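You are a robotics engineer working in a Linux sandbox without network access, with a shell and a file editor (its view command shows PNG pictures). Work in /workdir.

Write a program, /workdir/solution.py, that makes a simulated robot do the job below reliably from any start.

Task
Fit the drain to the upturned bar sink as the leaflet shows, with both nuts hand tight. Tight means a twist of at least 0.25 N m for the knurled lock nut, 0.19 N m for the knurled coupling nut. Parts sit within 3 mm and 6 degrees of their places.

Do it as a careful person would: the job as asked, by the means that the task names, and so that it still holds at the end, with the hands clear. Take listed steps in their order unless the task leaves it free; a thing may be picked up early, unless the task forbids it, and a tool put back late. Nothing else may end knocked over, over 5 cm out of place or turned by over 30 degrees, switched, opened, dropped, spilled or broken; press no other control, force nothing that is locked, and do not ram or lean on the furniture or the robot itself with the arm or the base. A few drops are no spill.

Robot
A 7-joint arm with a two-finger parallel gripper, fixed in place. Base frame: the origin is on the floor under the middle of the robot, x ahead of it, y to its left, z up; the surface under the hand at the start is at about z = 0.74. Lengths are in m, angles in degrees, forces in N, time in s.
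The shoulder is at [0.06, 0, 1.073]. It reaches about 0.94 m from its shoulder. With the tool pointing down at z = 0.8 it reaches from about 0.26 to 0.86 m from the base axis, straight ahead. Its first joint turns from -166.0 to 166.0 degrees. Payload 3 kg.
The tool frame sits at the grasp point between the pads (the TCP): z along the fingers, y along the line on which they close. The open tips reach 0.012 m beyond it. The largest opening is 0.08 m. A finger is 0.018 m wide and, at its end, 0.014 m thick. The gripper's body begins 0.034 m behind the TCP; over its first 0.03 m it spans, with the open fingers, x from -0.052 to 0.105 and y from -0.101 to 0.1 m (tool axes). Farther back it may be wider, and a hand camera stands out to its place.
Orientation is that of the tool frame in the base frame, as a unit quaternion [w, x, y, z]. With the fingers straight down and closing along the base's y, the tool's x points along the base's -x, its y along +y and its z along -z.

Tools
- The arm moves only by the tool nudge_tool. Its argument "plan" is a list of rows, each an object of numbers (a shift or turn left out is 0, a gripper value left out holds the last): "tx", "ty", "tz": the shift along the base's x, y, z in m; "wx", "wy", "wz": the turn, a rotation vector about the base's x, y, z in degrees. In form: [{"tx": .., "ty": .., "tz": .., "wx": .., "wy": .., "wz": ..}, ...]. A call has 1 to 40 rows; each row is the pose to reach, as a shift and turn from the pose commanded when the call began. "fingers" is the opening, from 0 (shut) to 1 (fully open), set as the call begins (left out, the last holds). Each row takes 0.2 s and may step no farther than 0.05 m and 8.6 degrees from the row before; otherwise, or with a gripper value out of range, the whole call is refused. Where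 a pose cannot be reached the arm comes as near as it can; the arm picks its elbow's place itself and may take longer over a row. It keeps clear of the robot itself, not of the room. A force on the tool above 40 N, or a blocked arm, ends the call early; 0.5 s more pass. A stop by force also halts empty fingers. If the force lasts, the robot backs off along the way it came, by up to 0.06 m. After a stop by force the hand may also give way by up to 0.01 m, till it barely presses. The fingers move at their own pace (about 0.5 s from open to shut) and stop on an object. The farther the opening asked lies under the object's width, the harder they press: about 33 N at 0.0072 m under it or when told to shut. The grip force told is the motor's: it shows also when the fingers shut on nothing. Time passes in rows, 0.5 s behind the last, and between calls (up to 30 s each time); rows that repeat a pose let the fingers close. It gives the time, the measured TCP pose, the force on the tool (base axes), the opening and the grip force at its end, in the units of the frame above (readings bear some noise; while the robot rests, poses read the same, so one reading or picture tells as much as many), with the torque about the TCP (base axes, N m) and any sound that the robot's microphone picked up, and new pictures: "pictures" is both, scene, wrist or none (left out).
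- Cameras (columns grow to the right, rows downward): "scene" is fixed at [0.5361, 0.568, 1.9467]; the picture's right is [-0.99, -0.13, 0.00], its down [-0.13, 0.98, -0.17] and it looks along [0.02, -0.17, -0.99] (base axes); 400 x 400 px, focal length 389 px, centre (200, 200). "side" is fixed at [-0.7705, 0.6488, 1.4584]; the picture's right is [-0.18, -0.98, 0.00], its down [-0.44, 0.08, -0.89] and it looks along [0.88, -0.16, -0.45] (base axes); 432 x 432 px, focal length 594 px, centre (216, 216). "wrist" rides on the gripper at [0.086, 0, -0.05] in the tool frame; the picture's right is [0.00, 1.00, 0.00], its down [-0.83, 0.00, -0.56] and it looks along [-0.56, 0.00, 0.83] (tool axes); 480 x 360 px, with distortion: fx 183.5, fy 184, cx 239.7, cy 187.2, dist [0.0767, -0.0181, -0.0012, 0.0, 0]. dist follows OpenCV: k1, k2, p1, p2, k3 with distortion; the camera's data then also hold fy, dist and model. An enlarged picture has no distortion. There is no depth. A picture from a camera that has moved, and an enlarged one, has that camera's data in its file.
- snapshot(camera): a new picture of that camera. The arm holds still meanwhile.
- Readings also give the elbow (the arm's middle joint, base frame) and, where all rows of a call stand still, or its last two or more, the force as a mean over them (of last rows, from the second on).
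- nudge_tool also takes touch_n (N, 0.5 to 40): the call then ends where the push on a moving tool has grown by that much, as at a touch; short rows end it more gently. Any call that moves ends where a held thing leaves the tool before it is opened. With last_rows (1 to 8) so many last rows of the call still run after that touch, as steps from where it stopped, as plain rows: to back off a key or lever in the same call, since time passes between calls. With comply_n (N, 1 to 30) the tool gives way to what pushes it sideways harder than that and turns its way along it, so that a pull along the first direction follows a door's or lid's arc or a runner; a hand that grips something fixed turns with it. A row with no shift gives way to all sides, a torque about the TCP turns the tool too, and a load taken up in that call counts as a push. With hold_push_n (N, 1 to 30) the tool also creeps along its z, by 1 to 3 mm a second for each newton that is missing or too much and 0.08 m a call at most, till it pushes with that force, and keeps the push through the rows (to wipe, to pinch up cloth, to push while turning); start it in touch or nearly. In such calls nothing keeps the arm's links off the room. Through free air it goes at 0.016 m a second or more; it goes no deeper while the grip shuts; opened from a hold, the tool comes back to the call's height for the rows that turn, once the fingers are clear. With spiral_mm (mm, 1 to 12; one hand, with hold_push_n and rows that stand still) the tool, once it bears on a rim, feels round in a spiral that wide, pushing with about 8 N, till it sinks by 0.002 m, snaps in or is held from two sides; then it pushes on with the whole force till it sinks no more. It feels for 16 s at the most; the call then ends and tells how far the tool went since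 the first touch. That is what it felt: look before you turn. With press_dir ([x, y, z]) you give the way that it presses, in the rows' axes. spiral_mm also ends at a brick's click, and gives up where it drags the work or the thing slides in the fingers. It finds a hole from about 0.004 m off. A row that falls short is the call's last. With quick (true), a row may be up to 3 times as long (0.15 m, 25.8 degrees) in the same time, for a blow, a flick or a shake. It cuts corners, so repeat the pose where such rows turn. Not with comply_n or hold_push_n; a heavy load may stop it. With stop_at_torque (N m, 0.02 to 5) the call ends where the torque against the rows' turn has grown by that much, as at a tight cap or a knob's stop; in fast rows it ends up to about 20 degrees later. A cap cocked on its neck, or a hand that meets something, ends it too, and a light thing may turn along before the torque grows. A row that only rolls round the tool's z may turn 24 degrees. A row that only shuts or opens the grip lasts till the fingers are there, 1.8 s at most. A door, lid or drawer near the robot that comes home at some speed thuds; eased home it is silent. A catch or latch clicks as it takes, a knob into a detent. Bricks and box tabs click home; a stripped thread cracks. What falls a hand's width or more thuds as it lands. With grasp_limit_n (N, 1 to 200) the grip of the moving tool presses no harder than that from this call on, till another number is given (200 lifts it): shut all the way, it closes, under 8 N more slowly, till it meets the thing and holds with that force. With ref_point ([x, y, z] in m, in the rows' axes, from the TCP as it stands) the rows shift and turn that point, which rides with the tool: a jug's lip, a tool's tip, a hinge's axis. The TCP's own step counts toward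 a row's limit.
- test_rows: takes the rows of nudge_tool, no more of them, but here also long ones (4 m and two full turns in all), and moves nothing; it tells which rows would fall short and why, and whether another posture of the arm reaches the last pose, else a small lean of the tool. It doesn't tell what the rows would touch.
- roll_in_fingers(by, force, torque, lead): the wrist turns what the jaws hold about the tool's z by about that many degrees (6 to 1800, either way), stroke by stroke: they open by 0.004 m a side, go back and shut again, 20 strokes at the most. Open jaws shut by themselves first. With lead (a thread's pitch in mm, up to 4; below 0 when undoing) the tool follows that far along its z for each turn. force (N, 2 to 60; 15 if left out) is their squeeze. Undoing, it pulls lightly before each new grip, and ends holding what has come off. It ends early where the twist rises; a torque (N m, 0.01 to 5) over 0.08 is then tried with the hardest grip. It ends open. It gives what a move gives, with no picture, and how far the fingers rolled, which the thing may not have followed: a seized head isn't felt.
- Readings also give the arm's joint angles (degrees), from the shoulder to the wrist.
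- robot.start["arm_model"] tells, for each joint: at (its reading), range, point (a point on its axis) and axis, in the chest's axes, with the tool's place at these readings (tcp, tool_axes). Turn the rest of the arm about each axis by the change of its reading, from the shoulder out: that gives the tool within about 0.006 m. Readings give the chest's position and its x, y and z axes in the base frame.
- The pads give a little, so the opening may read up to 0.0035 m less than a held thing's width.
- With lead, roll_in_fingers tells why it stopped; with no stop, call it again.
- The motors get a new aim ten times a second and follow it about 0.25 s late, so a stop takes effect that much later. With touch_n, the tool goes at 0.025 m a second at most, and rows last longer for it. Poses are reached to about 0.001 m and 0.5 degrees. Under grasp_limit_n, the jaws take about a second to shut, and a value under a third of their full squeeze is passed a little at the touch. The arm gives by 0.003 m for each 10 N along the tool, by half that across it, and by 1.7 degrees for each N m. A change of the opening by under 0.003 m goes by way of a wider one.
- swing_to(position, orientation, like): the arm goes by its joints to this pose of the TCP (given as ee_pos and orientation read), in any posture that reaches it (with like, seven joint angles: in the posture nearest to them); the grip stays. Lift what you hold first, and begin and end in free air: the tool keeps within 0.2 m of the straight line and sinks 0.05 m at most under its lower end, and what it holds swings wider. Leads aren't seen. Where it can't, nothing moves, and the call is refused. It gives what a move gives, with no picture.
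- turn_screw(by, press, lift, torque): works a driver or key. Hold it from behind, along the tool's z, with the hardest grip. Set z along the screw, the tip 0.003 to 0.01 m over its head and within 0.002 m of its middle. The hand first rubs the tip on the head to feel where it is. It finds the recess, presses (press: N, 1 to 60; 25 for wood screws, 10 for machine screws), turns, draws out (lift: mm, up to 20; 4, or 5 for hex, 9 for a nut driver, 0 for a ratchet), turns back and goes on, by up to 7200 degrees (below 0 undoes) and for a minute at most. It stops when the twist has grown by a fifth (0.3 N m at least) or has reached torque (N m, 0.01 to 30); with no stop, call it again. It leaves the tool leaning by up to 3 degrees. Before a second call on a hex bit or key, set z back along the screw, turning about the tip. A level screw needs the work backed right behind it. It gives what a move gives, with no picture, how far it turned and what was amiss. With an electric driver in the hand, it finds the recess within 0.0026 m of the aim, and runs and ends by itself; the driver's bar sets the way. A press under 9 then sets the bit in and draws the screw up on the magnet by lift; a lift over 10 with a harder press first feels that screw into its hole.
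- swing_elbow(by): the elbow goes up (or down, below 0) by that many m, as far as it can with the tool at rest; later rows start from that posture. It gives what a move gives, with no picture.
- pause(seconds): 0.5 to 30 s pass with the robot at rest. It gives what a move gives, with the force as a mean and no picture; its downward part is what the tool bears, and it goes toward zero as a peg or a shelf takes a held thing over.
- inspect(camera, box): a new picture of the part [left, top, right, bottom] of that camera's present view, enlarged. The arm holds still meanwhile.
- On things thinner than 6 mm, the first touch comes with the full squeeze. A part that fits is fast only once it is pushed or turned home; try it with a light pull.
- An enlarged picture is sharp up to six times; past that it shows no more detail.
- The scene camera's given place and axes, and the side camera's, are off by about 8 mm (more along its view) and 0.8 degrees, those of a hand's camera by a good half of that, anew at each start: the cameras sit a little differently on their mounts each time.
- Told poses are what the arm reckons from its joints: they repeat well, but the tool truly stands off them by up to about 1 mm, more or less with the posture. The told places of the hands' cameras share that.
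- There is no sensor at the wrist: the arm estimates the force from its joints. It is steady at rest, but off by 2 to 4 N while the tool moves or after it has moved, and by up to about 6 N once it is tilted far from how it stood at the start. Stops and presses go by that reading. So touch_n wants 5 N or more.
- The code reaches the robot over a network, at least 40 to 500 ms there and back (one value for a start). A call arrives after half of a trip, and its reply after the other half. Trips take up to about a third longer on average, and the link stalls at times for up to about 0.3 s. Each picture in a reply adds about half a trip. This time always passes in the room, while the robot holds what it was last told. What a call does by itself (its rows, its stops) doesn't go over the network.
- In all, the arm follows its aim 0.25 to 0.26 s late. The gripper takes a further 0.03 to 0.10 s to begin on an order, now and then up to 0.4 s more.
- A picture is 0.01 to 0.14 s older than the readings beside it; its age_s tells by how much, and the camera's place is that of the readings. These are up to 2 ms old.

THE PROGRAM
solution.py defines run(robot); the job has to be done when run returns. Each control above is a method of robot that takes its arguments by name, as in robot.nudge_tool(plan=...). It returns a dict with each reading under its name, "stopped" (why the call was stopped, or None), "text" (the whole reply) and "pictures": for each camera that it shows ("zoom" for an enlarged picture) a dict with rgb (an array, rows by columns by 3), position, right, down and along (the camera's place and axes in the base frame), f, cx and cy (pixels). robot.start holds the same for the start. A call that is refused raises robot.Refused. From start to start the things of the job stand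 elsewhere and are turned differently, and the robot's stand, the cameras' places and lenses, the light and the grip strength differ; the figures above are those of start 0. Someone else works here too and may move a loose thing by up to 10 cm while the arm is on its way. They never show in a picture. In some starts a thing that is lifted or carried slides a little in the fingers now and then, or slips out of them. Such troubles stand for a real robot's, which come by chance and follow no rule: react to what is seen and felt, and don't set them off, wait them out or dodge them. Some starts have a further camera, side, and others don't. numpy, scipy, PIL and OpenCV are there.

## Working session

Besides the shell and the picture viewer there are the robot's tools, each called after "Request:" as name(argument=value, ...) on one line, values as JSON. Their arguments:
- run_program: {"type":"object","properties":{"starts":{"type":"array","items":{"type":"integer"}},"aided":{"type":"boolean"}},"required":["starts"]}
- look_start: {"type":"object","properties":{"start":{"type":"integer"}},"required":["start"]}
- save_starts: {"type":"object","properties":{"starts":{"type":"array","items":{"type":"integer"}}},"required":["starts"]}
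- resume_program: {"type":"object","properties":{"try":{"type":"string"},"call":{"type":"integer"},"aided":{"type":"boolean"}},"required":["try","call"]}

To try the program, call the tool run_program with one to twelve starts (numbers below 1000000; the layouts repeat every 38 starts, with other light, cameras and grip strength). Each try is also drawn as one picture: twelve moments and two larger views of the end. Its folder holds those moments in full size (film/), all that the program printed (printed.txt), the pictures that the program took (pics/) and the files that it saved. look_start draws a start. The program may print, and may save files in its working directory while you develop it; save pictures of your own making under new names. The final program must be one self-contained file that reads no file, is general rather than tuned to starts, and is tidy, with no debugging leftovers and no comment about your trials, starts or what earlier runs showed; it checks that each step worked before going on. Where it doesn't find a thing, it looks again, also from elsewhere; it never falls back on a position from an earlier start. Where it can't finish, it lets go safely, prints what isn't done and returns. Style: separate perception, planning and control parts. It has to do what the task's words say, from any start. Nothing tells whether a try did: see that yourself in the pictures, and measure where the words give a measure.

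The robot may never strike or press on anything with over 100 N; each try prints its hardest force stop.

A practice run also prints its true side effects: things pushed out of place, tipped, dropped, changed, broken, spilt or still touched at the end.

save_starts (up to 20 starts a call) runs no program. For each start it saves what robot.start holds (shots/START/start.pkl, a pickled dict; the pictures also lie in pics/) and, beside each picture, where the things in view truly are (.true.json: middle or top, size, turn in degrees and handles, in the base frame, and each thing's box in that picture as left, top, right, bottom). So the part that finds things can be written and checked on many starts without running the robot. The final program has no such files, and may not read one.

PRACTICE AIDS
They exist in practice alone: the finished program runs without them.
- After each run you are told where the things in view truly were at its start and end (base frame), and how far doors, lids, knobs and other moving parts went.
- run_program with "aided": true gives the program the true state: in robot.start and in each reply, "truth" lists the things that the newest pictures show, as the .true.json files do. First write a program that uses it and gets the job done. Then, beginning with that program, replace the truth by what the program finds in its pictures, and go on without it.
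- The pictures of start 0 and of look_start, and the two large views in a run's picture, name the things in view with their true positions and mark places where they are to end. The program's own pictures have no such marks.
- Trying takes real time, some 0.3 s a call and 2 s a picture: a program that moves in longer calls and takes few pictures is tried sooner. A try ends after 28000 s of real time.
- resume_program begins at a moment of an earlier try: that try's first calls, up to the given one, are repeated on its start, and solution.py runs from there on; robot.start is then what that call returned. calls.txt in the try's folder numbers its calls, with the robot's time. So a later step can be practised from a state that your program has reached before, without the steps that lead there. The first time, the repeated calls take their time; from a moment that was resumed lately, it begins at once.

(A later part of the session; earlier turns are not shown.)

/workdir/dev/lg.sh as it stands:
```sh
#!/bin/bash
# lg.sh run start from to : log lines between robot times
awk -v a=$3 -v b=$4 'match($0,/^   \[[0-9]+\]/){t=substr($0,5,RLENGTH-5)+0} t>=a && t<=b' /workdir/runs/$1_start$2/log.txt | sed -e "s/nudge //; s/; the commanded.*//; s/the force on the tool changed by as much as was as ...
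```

View /tmp/a.png

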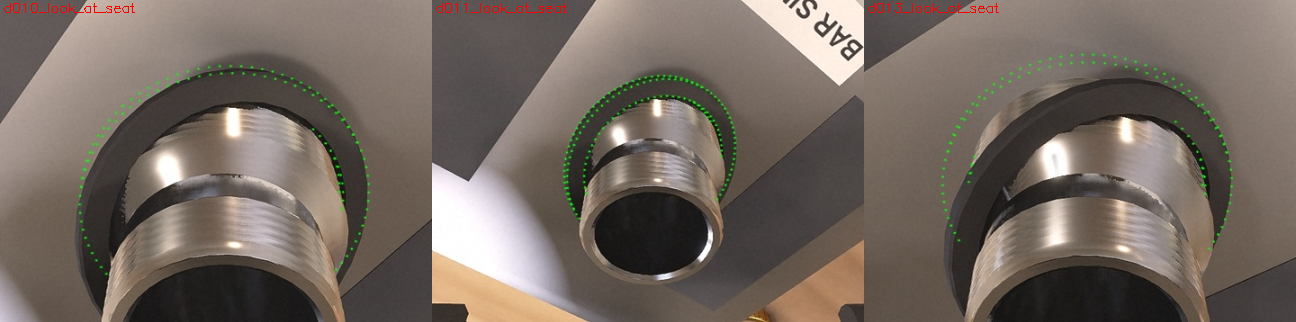

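```bash
cd /workdir && for d in runs/020_* runs/022_*; do echo -n "${d#runs/}: "; grep -E "look_at_seat.*gasket" $d/log.txt | head -5 | sed -E 's/.*fit ([0-9.]+).* tilt ([0-9.]+).*ttilt ([0-9]+)/\1:\2\/\3/' | tr '\n' ' '; grep -m1 "check_hold.*held" $d/log.txt | cut -c18-; done; echo; dev/lg.sh 022 6 68 100 150 | grep -v check_sink | head -24
```

```text
020_start0: 0.57:6.8/18 0.59:17.9/18 0.67:0.5/0  held [-0.9 26.1  9.4] [  0.2  -1.4 -57.3]
020_start2: 0.71:0.4/0  held [-1.6 26.2  8. ] [  0.2  -1.9 -57.3]
020_start3: 0.70:1.4/0  held [-1.  26.1  9.9] [  0.1  -0.3 -57.3]
022_start1: 0.71:0.2/0  held [-0.2 26.3  9.7] [ -0.1  -0.3 -57.3]
022_start10: 0.72:1.3/0  held [ 0.2 26.8  9.7] [  0.4  -0.2 -57.3]
022_start11: 0.70:0.4/0  held [-1.6 25.4  8.8] [  0.5   0.6 -57.3]
022_start13: 0.49:3.1/20 0.74:16.6/20 0.71:0.5/0  held [-0.7 26.  13.1] [ -0.5   0.5 -57.3]
022_start17: 0.48:3.1/16 0.73:17.7/16 0.74:0.4/0  held [-0.7 26.5  7.7] [ -0.2  -2.1 -57.3]
022_start32: 0.72:0.4/0  held [ 1.4 24.8  8. ] [  0.6  -0.3 -57.3]
022_start4: 0.56:2.0/14 0.73:13.3/14 0.71:0.1/0  held [-1.1 26.  10. ] [  0.    0.  -57.3]
022_start5: 0.60:4.9/16 0.66:15.5/16 0.75:2.3/0  held [-0.7 26.6 10.1] [  0.1  -0.1 -57.3]
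022_start6: 0.45:3.0/26 0.71:25.8/26 0.24:0.7/24 0.43:22.4/24 0.24:4.5/26  held [-4.8 28.   9.4] [  0.5  -0.6 -57.3]
022_start7: 0.50:7.3/23 0.56:22.2/23 0.29:0.8/26 0.67:26.8/26 0.27:0.9/26  held [ 0.9 24.7  8.8] [  1.4  -0.4 -57.3]
022_start8: 0.40:4.9/25 0.63:23.8/25 0.30:0.6/26 0.66:25.6/26 0.27:1.3/26  held [-0.4 26.7  9.9] [  0.2   0.1 -57.3]
022_start9: 0.75:0.3/0  held [ 0.2 26.4 10.7] [  0.2  -0.  -57.3]

   [69] n14 {touch_n: 6} p[298.3 515.9 768.5] F[-0.8 -0.6  1.2] Mz0.26 g10.8/0.0 j3 -3 stopped in row 13: TOUCH
   [72] n8 {fingers: 0.0, N: 15.0} p[298.3 516.  768.5] F[-0.2 -0.9  0.6] Mz0.21 g5.3/16.5
   [74] n6 {touch_n: 15} p[298.7 516.7 794. ] F[-1.1  1.1 -0.9] Mz-0.03 g5.3/16.8
  placing 0.9s polar [28.6  0.4 -0.5]
   [78] n19  p[349.3 497.1 944.4] F[-0.5 -0.6  0.5] Mz0.1 g0.0/31.1 j3 -5 heard: thud | stopped in row 10: the held thing left the tool
>>> The rubber gasket: it slipped out of the fingers.
   [79] n3 {fingers: 0.075} p[348.3 497.5 944.2] F[-1.   0.2  0. ] Mz-0.02 g6.1/0.0
   [82] n5 {touch_n: 20} p[348.3 497.3 984.2] F[-0.6  0.4 -0.4] Mz-0.01 g6.1/0.1
   [84] n8  p[ 266.3  547.  1048. ] F[ 0.4 -0.9 -0.5] Mz0.17 g6.1/0.1
   [86] n3 {fingers: 1.0} p[ 266.4  547.  1048. ] F[ 0.3 -1.3 -0.4] Mz0.17 g80.0/0.2
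  #7 scan 5.2s scale 0.9: 
      rubber gasket fit 0.68 col 1.00 p[273.9 514.2 753.7] tilt 0.5 err[ 0.9  0.2 -5.3] ttilt 0
      knurled lock nut fit 0.65 col 1.00 p[414.  605.1 754.8] tilt 0.3 err[ 0.   0.1 -0.2] ttilt 0
      pressure ring fit 0.54 col 1.00 p[355.7 729.1 752.7] tilt 0.7 err[ 0.7  1.1 -0.3] ttilt 0
      fibre friction ring fit 0.52 col 1.00 p[208.4 608.3 750.2] tilt 1.6 err[-0.6  3.3 -7.8] ttilt 0
   [94] n9  p[273.8 516.5 907.9] F[-0.6  0.2 -0.9] Mz0.11 g80.0/0.0
  #8 scan 2.8s scale 1.4: 
      rubber gasket fit 0.67 col 1.00 p[273.6 513.7 757.3] tilt 0.3 err[ 0.6 -0.3 -1.7] ttilt 0
      fibre friction ring fit 0.59 col 1.00 p[208.8 605.7 756.5] tilt 0.8 err[-0.2  0.7 -1.5] ttilt 0
      knurled lock nut fit 0.55 col 0.94 p[414.3 605.1 754.8] tilt 0.8 err[ 0.3  0.1 -0.2] ttilt 0
  grasp 0.4s polar [570.1  65.1 763.1  32.3   0.   -0. ] open 11 body 32
   [100] n11  p[298.7 517.7 792.4] F[-0.8  0.2  1.1] Mz0.09 g80.0/0.0
  #9 approach 0.7s scale 4.4: rubber gasket fit 0.80 col 1.00 p[273.4 513.5 758.1] tilt 0.4 err[ 0.4 -0.5 -0.9] ttilt 0
  grasp 1.4s polar [569.9  65.1 763.8  32.3   0.   -0. ] open 11 body 32
```

```bash
cd /workdir && dev/lg.sh 022 13 536 552 150; dev/lg.sh 022 13 552 616 150| grep -E "tailpiece|scan|grasp|N:" | head -24; echo ======; dev/lg.sh 022 9 672 752 150 | grep -E "washer|grasp|N:|left|held" | head -24
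```

```text
   [537] n3 {fingers: 0.573} p[584.6 108.5 872.8] F[-0.4 -1.1  1.6] Mz-0.08 g46.2/0.0
   [540] n13 {touch_n: 6} p[584.2 108.5 817.2] F[-0.2  0.4  0.9] Mz0.15 g46.2/0.2
   [543] n8 {fingers: 0.0, N: 25.0} p[584.2 108.6 817.4] F[-0.1  0.2  0.7] Mz0.14 g31.3/24.6
   [546] n12 {touch_n: 15} p[584.3 108.2 872.9] F[ 0.  -0.3 -0.6] Mz-0.33 g31.3/24.7
  placing 0.1s polar [30.  -0.3  0. ]
   [549] n21  p[ 559.5  166.3 1007.8] F[-2.4  4.2  2.1] Mz-0.36 g0.0/0.2 j3 -6 stopped in row 9: the held thing left the tool
>>> The chrome tailpiece: it slipped out of the fingers.
   [550] n3 {fingers: 0.075} p[ 561.2  163.2 1008.5] F[0.1 1.2 0.4] Mz-0.25 g5.9/0.0
   [552] n5 {touch_n: 20} p[ 560.5  162.9 1047.8] F[0.4 1.  0.4] Mz-0.1 g5.9/0.1
  #54 scan 19.0s scale 0.9: 
      chrome tailpiece fit 0.53 col 1.00 p[585.2 108.  790.9] tilt 0.5 err[ 1.2 -1.  -3.1] ttilt 0
  #55 scan 8.8s scale 1.5: 
      chrome tailpiece fit 0.58 col 1.00 p[584.3 108.5 793.8] tilt 0.5 err[ 0.3 -0.5 -0.2] ttilt 0
  grasp 0.6s polar [535.5  11.7 816.8  30.    0.    0. ] open 46 body 12
  #56 approach 0.3s scale 3.0: chrome tailpiece fit 0.74 col 1.00 p[584.  108.7 793.9] tilt 0.1 err[ 0.  -0.3 -0.1] ttilt 0
  grasp 0.3s polar [535.3  11.7 816.9  30.    0.    0. ] open 46 body 12
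   [600] n8 {fingers: 0.0, N: 25.0} p[585.6 105.1 817.4] F[-0.4  0.2  0.3] Mz0.03 g31.3/24.1
  #57 check_hold 0.1s scale 3.0: chrome tailpiece fit 0.68 col 1.00 p[359.5 378.9 973.8] tilt 0.1 err[ 0.5 -0.1  0.8] ttilt 0
  #59 check_hold 0.1s scale 3.0: chrome tailpiece fit 0.69 col 1.00 p[356.9 380.6 973.2] tilt 0.0 err[-0.1 -0.4  0.2] ttilt 0
  #61 check_hold 0.1s scale 3.0: chrome tailpiece fit 0.69 col 1.00 p[356.8 380.5 973.4] tilt 0.1 err[-0.2 -0.5  0.4] ttilt 0
  #63 check_hold 0.1s scale 3.0: chrome tailpiece fit 0.69 col 1.00 p[356.9 380.6 973.3] tilt 0.0 err[-0.1 -0.4  0.3] ttilt 0
  #65 check_hold 0.1s scale 3.0: chrome tailpiece fit 0.69 col 1.00 p[356.9 380.6 973.3] tilt 0.0 err[-0.1 -0.4  0.3] ttilt 0
>>> The chrome tailpiece: it could not be lined up with the spud.
======
   [679] n8 {fingers: 0.0, N: 15.0} p[638.5 233.6 772.5] F[ 1.1  0.  -1.4] Mz0.26 g26.4/13.4
   [685] n22  p[533.  379.9 950.7] F[-1.6  2.6  0. ] Mz0.1 g0.0/0.1 j3 -9 heard: thud | stopped in row 14: the held thing left the tool
>>> The flanged washer: it slipped out of the fingers.
      flanged washer fit 0.64 col 1.00 p[603.4 293.7 757.5] tilt 0.8 err[-0.6  0.7 -0.5] ttilt 0
      flanged washer fit 0.69 col 1.00 p[603.4 293.  757.4] tilt 179.1 err[-0.6 -0.  -0.6] ttilt 0
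  grasp 0.3s polar [617.5  28.3 771.9  30.    0.    0. ] open 42 body 39
  #50 approach 0.2s scale 5.0: flanged washer fit 0.62 col 1.00 p[603.4 292.5 757.6] tilt 178.5 err[-0.6 -0.5 -0.4] ttilt 0
  grasp 0.3s polar [617.2  28.3 772.1  30.    0.    0. ] open 42 body 39
   [733] n8 {fingers: 0.0, N: 15.0} p[606.1 289.6 771.8] F[-0.2  0.5 -1. ] Mz0.17 g26.4/14.2
  #51 check_hold 0.1s scale 6.3: flanged washer fit 0.59 col 1.00 p[396.5 485.5 927.7] tilt 179.3 err[-0.5 -1.5  0.7] ttilt 1
  check_hold 1.4s held [-0.2 -0.2 12.6] [ 1.8 -0.1 57.3]
  #53 check_hold 0.1s scale 6.2: flanged washer fit 0.59 col 1.00 p[392.5 487.5 926.8] tilt 179.8 err[-0.5 -1.5  0.8] ttilt 2
  check_hold 1.1s held [-0.4  0.1 12.6] [ 2.   0.1 57.3]
  #55 check_hold 0.1s scale 6.2: flanged washer fit 0.61 col 1.00 p[392.6 487.5 926.8] tilt 179.8 err[-0.4 -1.5  0.8] ttilt 2
  check_hold 1.2s held [-0.3 -0.  12.6] [ 2.  -0.1 57.3]
  #57 check_hold 0.1s scale 6.1: flanged washer fit 0.62 col 1.00 p[392.6 487.4 927. ] tilt 179.6 err[-0.4 -1.6  1. ] ttilt 2
  check_hold 1.0s held [-0.2  0.1 12.3] [ 2.1 -0.1 57.3]
  #59 check_hold 0.1s scale 6.2: flanged washer fit 0.60 col 1.00 p[392.6 487.1 926. ] tilt 179.4 err[-0.4 -1.9  1. ] ttilt 2
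  check_hold 1.5s held [ 0.4  0.1 12.3] [ 2.4  0.2 57.3]
>>> The flanged washer: it could not be lined up with the spud.
```

```bash
cd /workdir && dev/lg.sh 022 13 615 690 140 | grep -vE "check_|placing" | head -24; echo =====; dev/lg.sh 022 32 460 501 140 | tail -22; echo ====;  dev/lg.sh 022 4 200 206 140 | tail -8
```

```text
   [616] n3  p[356.5 379.9 996.2] F[-0.3  0.7 -0.2] Mz-0.17 g31.3/24.4
>>> The chrome tailpiece: it could not be lined up with the spud.
   [622] n22  p[587.2 102.1 849.1] F[-0.2  2.6  0.5] Mz-0.05 g0.0/24.1 j3 -4 heard: thud | stopped in row 22: the held thing left the tool
   [623] n3 {fingers: 0.075} p[587.3 102.1 849.3] F[-0.4  2.2  0.4] Mz-0.03 g5.9/0.1
   [626] n5 {touch_n: 20} p[586.9 101.9 889.4] F[-0.7  0.9  0.4] Mz-0.15 g5.9/0.1
   [628] n11  p[ 518.1  156.  1049.2] F[0.3 2.2 1.3] Mz-0.21 g5.9/0.1
   [630] n3 {fingers: 1.0} p[ 518.1  156.  1049.1] F[0.4 2.3 1.1] Mz-0.24 g79.7/0.2
  #67 scan 15.2s scale 0.9: 
      wooden holder fit 0.73 col 1.00 p[478.9 167.4 742.8] tilt 0.4
      knurled coupling nut fit 0.69 col 1.00 p[401.5 166.4 756.9] tilt 0.2 err[-0.5 -0.6 -0.1] ttilt 0
      chrome tailpiece fit 0.41 col 1.00 p[572.9  37.5 762.7] tilt 87.5 err[ 0.9 -1.5 -3.3] ttilt 91
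   [650] n16  p[ 514.9  458.9 1040. ] F[-0.3  0.2  0.2] Mz-0.11 g79.7/0.1
  #68 scan 18.4s scale 1.8: 
      chrome tailpiece fit 0.42 col 0.90 p[404.5 456.8 878. ] tilt 102.3 err[-167.5  417.8  112. ] ttilt 91
   [672] n13  p[ 323.8  342.6 1159.2] F[-0.4  2.   0.5] Mz-0.12 g79.7/0.0
  #69 scan 11.9s scale 0.8: 
      knurled coupling nut fit 0.64 col 1.00 p[402.2 166.4 756.8] tilt 3.2 err[ 0.2 -0.6 -0.2] ttilt 0
      chrome tailpiece fit 0.45 col 1.00 p[241.  234.4 758.9] tilt 90.3 err[-331.   195.4   -7.1] ttilt 91
      wooden holder fit 0.50 col 0.62 p[354.6 393.4 862.1] tilt 0.0
>>> The chrome tailpiece: no place to look from.
   [685] n3 {fingers: 1.0} p[ 323.9  342.7 1159.2] F[-1.   2.3  0.3] Mz-0.15 g79.7/0.1
   [687] n5 {touch_n: 20} p[ 323.8  341.9 1198.9] F[-0.4  0.6  0.2] Mz-0.16 g79.7/0.1
>>> The chrome tailpiece: no place to look from.
   [689] n3 {fingers: 1.0} p[ 323.8  342.  1199.3] F[0.  0.9 0.9] Mz-0.16 g79.7/0.1
=====
   [479] n10  p[434.4 168.  901.1] F[ 0.7 -0.9  0.4] Mz-0.04 g79.9/0.1
  #50 scan 1.8s scale 1.2: 
      knurled coupling nut fit 0.63 col 1.00 p[493.9 159.4 757.6] tilt 0.8 err[-0.1 -0.6  0.6] ttilt 0
      wooden holder fit 0.54 col 1.00 p[550.8 237.3 752.5] tilt 1.1
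      chrome tailpiece fit 0.31 col 0.95 p[281.  221.6 784.5] tilt 10.5 err[-464.    27.6   -9.5] ttilt 0
   [484] n13  p[ 619.4  293.7 1049.7] F[ 0.7 -1.8 -0.2] Mz-0.07 g79.9/0.1
  #51 scan 1.9s scale 0.8: 
      wooden holder fit 0.65 col 1.00 p[547.8 233.4 747.7] tilt 1.6
      knurled coupling nut fit 0.63 col 1.00 p[494.1 159.2 757.6] tilt 0.6 err[ 0.1 -0.8  0.6] ttilt 0
      chrome tailpiece fit 0.57 col 1.00 p[748.9 190.4 788.4] tilt 1.6 err[ 3.9 -3.6 -5.6] ttilt 0
   [490] n16  p[750.7 191.1 910.3] F[ 0.1 -0.7  1.2] Mz0.0 g79.9/0.1
  #52 scan 1.4s scale 0.8: 
      wooden holder fit 0.35 col 1.00 p[923.2 262.5 743.5] tilt 0.1
   [494] n12  p[ 620.2  194.1 1049.9] F[ 0.1 -1.3 -0.1] Mz0.0 g79.9/0.2
  #53 scan 1.8s scale 0.8: 
      wooden holder fit 0.65 col 1.00 p[545.9 240.6 744.5] tilt 0.1
      knurled coupling nut fit 0.62 col 1.00 p[492.6 158.8 757.6] tilt 3.4 err[-1.4 -1.2  0.6] ttilt 0
      chrome tailpiece fit 0.48 col 1.00 p[745.5 193.5 793. ] tilt 0.9 err[ 0.5 -0.5 -1. ] ttilt 0
   [500] n12  p[747.  193.9 909.7] F[ 0.4 -1.4  0.6] Mz0.01 g79.9/0.0
  #54 scan 1.5s scale 0.8: 
      wooden holder fit 0.37 col 1.00 p[922.5 261.8 743.5] tilt 0.1
>>> The chrome tailpiece: it is not to be seen.
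====
  #25 check_sink 0.6s scale 3.0: bar sink fit 0.68 col 1.00 p[463.3 420.3 907.8] tilt 0.0 err[ 0.3 -0.7  0.8] ttilt 0
  #26 look_at_seat 0.5s scale 5.3: pressure ring fit 0.86 col 1.00 p[463.7 420.3 869.5] tilt 2.0 err[-0.3 -0.7  0.5] ttilt 0
>>> The pressure ring is in its place.
   [205] n15  p[180.8 494.2 909.4] F[0.5 0.2 0.3] Mz-0.21 g80.0/0.0
  #27 scan 8.1s scale 1.3: 
      knurled lock nut fit 0.59 col 0.88 p[181.2 491.8 756.2] tilt 0.9 err[ 0.2 -0.2  1.2] ttilt 0
      chrome tailpiece fit 0.30 col 0.99 p[181.7 458.2 794.7] tilt 14.7 err[-489.3  141.2    0.7] ttilt 0
>>> The knurled lock nut: no way to take the knurled lock nut.
```

```bash
cd /workdir && dev/lg.sh 022 11 535 553 140 | tail -12; echo =====; dev/lg.sh 022 13 177 192 140 | tail -9; echo ====; dev/lg.sh 022 1 117 120 140 | tail -4;  dev/lg.sh 022 5 209 213 140 | tail -4; dev/lg.sh 022 9 132 160 140 | grep -E "grasp|approach|N:"
```

```text
   [540] n19  p[421.  347.8 909.7] F[0.5 1.7 0.6] Mz0.14 g79.6/0.0
  #44 scan 1.3s scale 1.3: 
      flanged washer fit 0.66 col 1.00 p[420.8 348.1 758.8] tilt 0.2 err[0.8 0.1 0.8] ttilt 0
      wooden holder fit 0.57 col 1.00 p[410.  232.9 748.6] tilt 0.4
  grasp 0.2s polar [501.4  44.  775.4  90.    0.  -15. ] open 42 body 26
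   [548] n26  p[422.8 348.5 810.1] F[-0.2  1.5 15.8] Mz0.3 g79.6/0.0
  #45 approach 0.2s scale 5.2: flanged washer fit 0.77 col 1.00 p[421.  347.6 759.1] tilt 0.1 err[ 1.  -0.4  1.1] ttilt 0
  grasp 0.2s polar [501.1  43.9 775.7  90.    0.  -15. ] open 42 body 26
   [550] n3  p[423.1 348.4 809.9] F[-0.5  1.5 16.1] Mz0.27 g79.6/0.0
   [551] n3 {fingers: 0.52} p[423.3 348.5 810.6] F[-1.   2.9 14.8] Mz0.16 g41.7/0.2
   [552] n7 {touch_n: 6} p[424.7 349.1 809.3] F[-1.1  1.9  4.3] Mz0.06 g41.7/0.0 j3 4 stopped in row 2: TOUCH
>>> The flanged washer: the fingers met something on the way down.
=====
      knurled lock nut fit 0.71 col 1.00 p[338.  637.9 753.8] tilt 15.4 err[ 0.  -0.1 -0.2] ttilt 16
  grasp 0.3s polar [697.9  66.4 761.5  60.1  15.2   2.3] open 71 body 27
   [185] n11  p[345.8 645.2 792.6] F[-1.2  0.8 -0.1] Mz0.01 g79.9/0.1
  #27 approach 0.3s scale 4.1: knurled lock nut fit 0.64 col 0.62 p[338.  638.3 754.5] tilt 16.2 err[0.  0.3 0.5] ttilt 16
  grasp 0.2s polar [698.3  66.4 762.2  60.1  16.    2. ] open 71 body 26
   [188] n3  p[346.4 646.4 793.8] F[-0.8 -0.5  0.9] Mz-0.14 g79.9/0.1
   [189] n3 {fingers: 0.888} p[346.5 646.5 793.8] F[-0.9 -0.4  0.8] Mz-0.11 g70.7/0.0
   [191] n8 {touch_n: 6} p[341.1 640.6 765.7] F[-0.4 -0.5  1.8] Mz-0.19 g70.7/0.1 j3 10 stopped in row 8: TOUCH
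>>> The knurled lock nut: the fingers met something on the way down.
====
   [119] n11  p[392.6 726.1 910.3] F[ 1.8 -0.2 -2.4] Mz-0.06 g79.9/0.1
  #17 scan 1.8s scale 1.1: 
      pressure ring fit 0.63 col 0.87 p[428.4 802.5 754.4] tilt 0.1 err[-0.6 -0.5  1.4] ttilt 0
>>> The pressure ring: no way to take the pressure ring.
   [212] n13  p[349.7 745.1 899.6] F[-0.2 -0.1  0.7] Mz-0.12 g79.6/0.1
  #29 scan 5.3s scale 1.2: 
      knurled lock nut fit 0.64 col 1.00 p[376.  813.3 754.6] tilt 15.6 err[-0.   0.3  0.6] ttilt 16
>>> The knurled lock nut: no way to take the knurled lock nut.
  grasp 5.6s polar [871.8  77.4 763.2 165.   -0.   30. ] open 72 body 28
  #18 approach 0.9s scale 3.7: pressure ring fit 0.55 col 1.00 p[249.1 849.5 752.6] tilt 0.3 err[-0.9 -0.5 -0.4] ttilt 0
  grasp 10.6s polar [870.3  77.4 764.7 165.   -0.   30. ] open 72 body 27
```

```bash
cd /workdir && wc -l src/*.py dev/dbg.py && cat src/a_shapes.py
```

```text
  320 src/a_shapes.py
  331 src/b_percept.py
  314 src/c_plan.py
  131 src/d_control.py
  436 src/e_job.py
   69 dev/dbg.py
 1601 total
"""Fits the drain to the upturned bar sink, in the order of the leaflet.

The parts of this file: shapes, perception, planning, control, and the job itself.
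Lengths are in m and angles in degrees, unless a name or a comment says otherwise.
"""
import copy
from dataclasses import dataclass

import cv2
import numpy as np
from scipy.optimize import least_squares
from scipy.spatial.transform import Rotation

MM = 0.001
UP = np.array([0.0, 0.0, 1.0])
TABLE_Z = 0.74


class Failure(Exception):
    """A step did not work."""


class Slip(Failure):
    """The part has left the fingers."""


def unit(v):
    v = np.asarray(v, float)
    return v / (np.linalg.norm(v, axis=-1, keepdims=True) + 1e-12)


def turn(rotvec):
    """The matrix of a rotation vector in degrees."""
    return Rotation.from_rotvec(np.asarray(rotvec, float), degrees=True).as_matrix()


def rotvec_of(matrix):
    return Rotation.from_matrix(matrix).as_rotvec(degrees=True)


def turn_onto(a, b):
    """The shortest turn that takes direction a to direction b."""
    axis = np.cross(a, b)
    if np.linalg.norm(axis) < 1e-9:
        axis = np.cross(a, [1.0, 0.0, 0.0] if abs(a[0]) < 0.9 else [0.0, 1.0, 0.0])
    return turn(unit(axis) * angle_between(a, b))


def angle_between(a, b):
    return float(np.degrees(np.arccos(np.clip(unit(a) @ unit(b), -1, 1))))


def heading(yaw):
    return np.array([np.cos(np.radians(yaw)), np.sin(np.radians(yaw)), 0.0])


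def azimuth(v):
    return float(np.degrees(np.arctan2(v[1], v[0])))


def wrap(angle):
    return (angle + 180.0) % 360.0 - 180.0


def flat(v):
    return np.array([v[0], v[1], 0.0])


def apart(a, b):
    """The distance between two points as seen from above."""
    return float(np.hypot(a[0] - b[0], a[1] - b[1]))


@dataclass
class Pose:
    """A frame: its origin, and its axes as the columns of a matrix."""
    p: np.ndarray
    R: np.ndarray

    @property
    def axis(self):
        return self.R[:, 2]

    def to_world(self, points):
        return np.asarray(points) @ self.R.T + self.p

    def to_local(self, points):
        return (np.asarray(points) - self.p) @ self.R

    def __matmul__(self, other):
        return Pose(self.to_world(other.p), self.R @ other.R)

    def inverse(self):
        return Pose(-self.R.T @ self.p, self.R.T)

    def shifted(self, by):
        return Pose(self.p + by, self.R)

    def turned(self, rotation, about):
        return Pose(about + rotation @ (self.p - about), rotation @ self.R)


def outside(*beyond):
    """The distance from a solid, given how far beyond each of its faces the points lie."""
    beyond = np.array(beyond)
    return np.linalg.norm(beyond.clip(0), axis=0) + np.minimum(beyond.max(axis=0), 0)


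def lattice(reach, step):
    axes = [np.arange(-round(r / step), round(r / step) + 1) * step for r in reach]
    return np.stack(np.meshgrid(*axes), axis=-1).reshape(-1, 3)


def upright(point):
    return Pose(np.array(point, float), np.eye(3))


# ======================================================================================
# Shapes
# ======================================================================================

class Lathe:
    """A round thing. Its frame sits in its middle, with z along its axis.

    section: the corners of its cross-section as (radius, height over its foot) in mm.
    rims: those corners that show as edges. walls: (radius, from, to) of long outer walls.
    tint: its colour, as the logarithms of red to green, green to blue and green to the surroundings.
    """
    CELL = 0.25 * MM

    def __init__(self, name, tint, section, rims, walls=()):
        self.name, self.tint = name, np.array(tint)
        section = np.array(section, float) * MM
        self.radius, self.height = section.max(axis=0)
        self.bore = section[:, 0].min()
        self.section = section - [0, self.height / 2]
        self.rims = np.array(rims, float) * MM - [0, self.height / 2]
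        self.walls = [np.array(w) * MM - [0, self.height / 2, self.height / 2] for w in walls]
        self.solid = np.zeros((int(self.height / self.CELL) + 2, int(self.radius / self.CELL) + 2), np.uint8)
        cv2.fillPoly(self.solid, [np.round(section / self.CELL).astype(np.int32)], 1)
        self.solid = cv2.erode(self.solid, np.ones((3, 3), np.uint8), borderValue=0)

    def outline(self, eye, step):
        """Points on the edges and their directions, for an eye in the thing's own frame."""
        points, tangents = [], []
        for r, z in self.rims:
            a = np.linspace(0, 2 * np.pi, max(12, int(2 * np.pi * r / step)), endpoint=False)
            points.append(np.c_[r * np.cos(a), r * np.sin(a), np.full(len(a), z)])
            tangents.append(np.c_[-np.sin(a), np.cos(a), 0 * a])
        for r, low, high in self.walls:
            spread = np.degrees(np.arccos(min(1.0, r / (np.hypot(*eye[:2]) + 1e-9))))
            for side in (-spread, spread) if spread > 20 else ():
                z = np.arange(low, high, step)
                points.append(r * heading(azimuth(eye) + side) + z[:, None] * UP)
                tangents.append(np.tile(UP, (len(z), 1)))
        return np.vstack(points), np.vstack(tangents)

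    def skin(self):
        """Points spread over the faces."""
        middles = [a + share * (b - a) for a, b in zip(self.section, np.roll(self.section, -1, axis=0))
                   for share in (0.35, 0.65) if np.linalg.norm(b - a) > 2.5 * MM]
        return np.array([r * heading(a) + z * UP for r, z in middles for a in range(0, 360, 15)])

    def hides(self, points, eye):
        """Which of the points (own frame) the thing hides from the eye."""
        way = unit(eye - points)
        size = np.hypot(self.radius, self.height / 2)
        nearest = -(points * way).sum(axis=1, keepdims=True)
        along = nearest + np.arange(-size, size, 0.7 * MM)
        q = points[:, None] + along[..., None] * way[:, None]
        row = np.round((q[..., 2] + self.height / 2) / self.CELL).astype(int)
        col = np.round(np.hypot(q[..., 0], q[..., 1]) / self.CELL).astype(int)
        inside = self.solid[row.clip(0, self.solid.shape[0] - 1), col.clip(0, self.solid.shape[1] - 1)]
        return ((inside > 0) & (along > 0.5 * MM)).any(axis=1)

    def depth(self, axis):
        """How far its lowest point lies under its middle when its axis points that way."""
        return float((self.section[:, 0] * np.hypot(*axis[:2]) - self.section[:, 1] * axis[2]).max())

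    def frame(self, margin=0.0):
        """Points round the thing, that far outside it."""
        return np.array([(self.radius + margin) * heading(a) + side * (self.height + margin) / 2 * UP
                         for a in range(0, 360, 20) for side in (-1, 1)])

    def distance(self, points):
        radius = self.walls[0][0] if self.walls else self.radius
        return outside(np.hypot(points[:, 0], points[:, 1]) - radius, np.abs(points[:, 2]) - self.height / 2)


class Block:
    """A box between two corners."""

    def __init__(self, low, high):
        self.low, self.high = np.minimum(low, high), np.maximum(low, high)

    def hides(self, points, eye):
        way = eye - points + 1e-12
        a, b = (self.low - points) / way, (self.high - points) / way
        enter, leave = np.minimum(a, b).max(axis=1), np.maximum(a, b).min(axis=1)
        return (enter < leave) & (leave > 0) & (enter < 1)

    def distance(self, points):
        return outside(*np.maximum(self.low - points, points - self.high).T)

    def surface(self, step):
        axes = [np.linspace(a, b, int(np.ceil((b - a) / step)) + 1) for a, b in zip(self.low, self.high)]
        grid = np.stack(np.meshgrid(*axes), axis=-1).reshape(-1, 3)
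        return grid[((grid == self.low) | (grid == self.high)).any(axis=1)]


def ring(name, tint, inner, outer, height):
    corners = [(inner, 0), (outer, 0), (outer, height), (inner, height)]
    return Lathe(name, tint, corners, corners)


GASKET = ring("rubber gasket", (0.1, 0.07, -0.75), 23.8, 29, 3.5)
FIBRE_RING = ring("fibre friction ring", (0.58, 0.13, -0.25), 23.8, 29, 1.9)
PRESSURE_RING = Lathe("pressure ring", (0.08, 0.08, 0.08),
                      [(23.8, 0), (29, 0), (29, 9), (24.8, 9), (23.8, 8)],
                      [(23.8, 0), (29, 0), (29, 9), (24.8, 9), (23.8, 8)])
LOCK_NUT = Lathe("knurled lock nut", (0.23, 0.48, -0.15),
                 [(23.6, 0), (28.5, 0), (28.5, 12.2), (28, 13), (23.6, 13)],
                 [(23.6, 0.4), (28.4, 0), (28.1, 13), (23.6, 13)])
WASHER = Lathe("flanged washer", (0.05, 0.08, 0.15),
               [(11.4, 0), (13.6, 0), (14.4, 1), (14.4, 8), (18, 8), (18, 9.8), (13.8, 9.8), (13.8, 16.5),
                (12.8, 18), (11.4, 18)],
               [(11.4, 0), (13.6, 0), (18, 8), (18, 9.6), (12.8, 18), (11.4, 18)])
TAILPIECE = Lathe("chrome tailpiece", (0.16, 0.19, -0.25),
                  [(14.4, 0), (17.8, 0), (17.8, 1.5), (15.9, 1.5), (15.9, 90), (14.4, 90)],
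                  [(14.4, 0), (17.8, 0), (17.8, 1.5), (15.9, 90), (14.4, 90)], walls=[(15.9, 5, 87)])
COUPLING_NUT = Lathe("knurled coupling nut", (0.05, 0.06, 0.25),
                     [(19.5, 0), (24.2, 0), (24.2, 15), (23.7, 16), (16.65, 16), (16.65, 13), (19.5, 13)],
                     [(19.5, 0), (24.0, 0), (23.8, 16), (16.65, 16), (16.65, 13)])
HOLDER = ring("wooden holder", (0.17, 0.24, 0.12), 15.5, 25, 6)
RAILS_HEIGHT = 8 * MM
RAILS = Block([-14 * MM, -38 * MM, 0], [14 * MM, 38 * MM, RAILS_HEIGHT])
THIN_RINGS = (GASKET, FIBRE_RING)
WIDE_RINGS = (GASKET, FIBRE_RING, PRESSURE_RING, LOCK_NUT)
PARTS = (GASKET, FIBRE_RING, PRESSURE_RING, LOCK_NUT, WASHER, TAILPIECE, COUPLING_NUT)
PITCH = 2.2 * MM


class Handling:
    """How a part is held and where it goes, in mm and N.

    width: what the fingers close on. toe: the height of the fingertips over the part's foot.
    entry: the top of what it has to pass; seat: where its foot comes to rest; both over the spud's mouth.
    """

    def __init__(self, force, width, toe, entry, seat):
        self.force = force
        self.width, self.toe, self.entry, self.seat = np.array([width, toe, entry, seat]) * MM


HANDLING = {GASKET: Handling(15, 5.2, -4.5, 0, -48),
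            FIBRE_RING: Handling(8, 58, -4.5, 0, -44.5),
            PRESSURE_RING: Handling(25, 58, 1.5, 0, -42.6),
            LOCK_NUT: Handling(25, 57, 2.5, 0, -27),
            WASHER: Handling(15, 27.6, 11.5, 0, -8),
            TAILPIECE: Handling(25, 31.8, 56, 10, 1.9),
            COUPLING_NUT: Handling(20, 48.4, 3, 92, 0)}
TIGHT_SEAT = {LOCK_NUT: -33.6 * MM, COUPLING_NUT: -8 * MM}
TIGHT_TWIST = {LOCK_NUT: 0.25, COUPLING_NUT: 0.19}


class Sink:
    """The upturned sink. Its frame sits in the mouth of the spud; the label lies toward -y."""
    name = "bar sink"
    SPUD_HEIGHT = 48 * MM
    HEIGHT = 158 * MM
    BOARD_THICKNESS = 9 * MM
    SPUD = Lathe("spud", (0.1, 0.1, 0), [(15, 0), (22.7, 0), (22.7, 21.5), (18, 26), (18, 34), (18.7, 35), (18.7, 46.5),
                          (17.6, 48), (16, 48), (15, 47)], [(15, 47)])
    SPUD_MIDDLE = np.array([0, 0, -SPUD_HEIGHT / 2])
    BOWL = Block(np.array([-100, -100, -158]) * MM, np.array([100, 100, -50]) * MM)
    PATCHES = np.array([(42, 82, -55, 55, -47.4), (-82, -42, -55, 55, -47.4), (-35, 35, -75, -55, -47.7)]) * MM

    def frame(self, half):
        """Points round the spud and the bottom, out to half on each side."""
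        return np.array([(x, y, -self.SPUD_HEIGHT) for x in (-half, half) for y in (-half, half)] + [(0, 0, 0.02)])

    def outline(self, eye, step):
        points, tangents = self.SPUD.outline(eye - self.SPUD_MIDDLE, step / 3)
        points, tangents = [points + self.SPUD_MIDDLE], [tangents]
        for left, right, near, far, z in self.PATCHES:
            corners = np.array([(left, near, z), (right, near, z), (right, far, z), (left, far, z)])
            for a, b in zip(corners, np.roll(corners, -1, axis=0)):
                length = np.linalg.norm(b - a)
                along = np.arange(2 * MM, length - MM, 1.5 * step)
                points.append(a + along[:, None] * unit(b - a))
                tangents.append(np.tile(unit(b - a), (len(along), 1)))
        return np.vstack(points), np.vstack(tangents)

    def hides(self, points, eye):
        return self.SPUD.hides(points - self.SPUD_MIDDLE, eye - self.SPUD_MIDDLE) | self.BOWL.hides(points, eye)


SINK = Sink()
TIP = 12 * MM
FULL_GAP = 0.08


def finger_blocks(gap):
    """The two fingers in the tool frame."""
    blocks = []
    for side in (-1, 1):
        for x, inner, outer, low, high in ((9.5, -1.5, 14, -11, 12), (10.5, 5, 21, -22, -11), (11, 10, 27, -36, -22)):
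            blocks.append(Block([-x * MM, side * (gap / 2 + inner * MM), low * MM],
                                [x * MM, side * (gap / 2 + outer * MM), high * MM]))
    return blocks


PALM = Block(np.array([-20, -102, -100]) * MM, np.array([20, 102, -34]) * MM)
BODY_BLOCKS = (PALM,
               Block(np.array([-53, -30, -100]) * MM, np.array([-28, 30, -58]) * MM),
               Block(np.array([68, -16, -80]) * MM, np.array([106, 16, -38]) * MM),
               Block(np.array([20, -7, -102]) * MM, np.array([75, 7, -65]) * MM),
               Block(np.array([-46, -46, -260]) * MM, np.array([46, 46, -100]) * MM))
```

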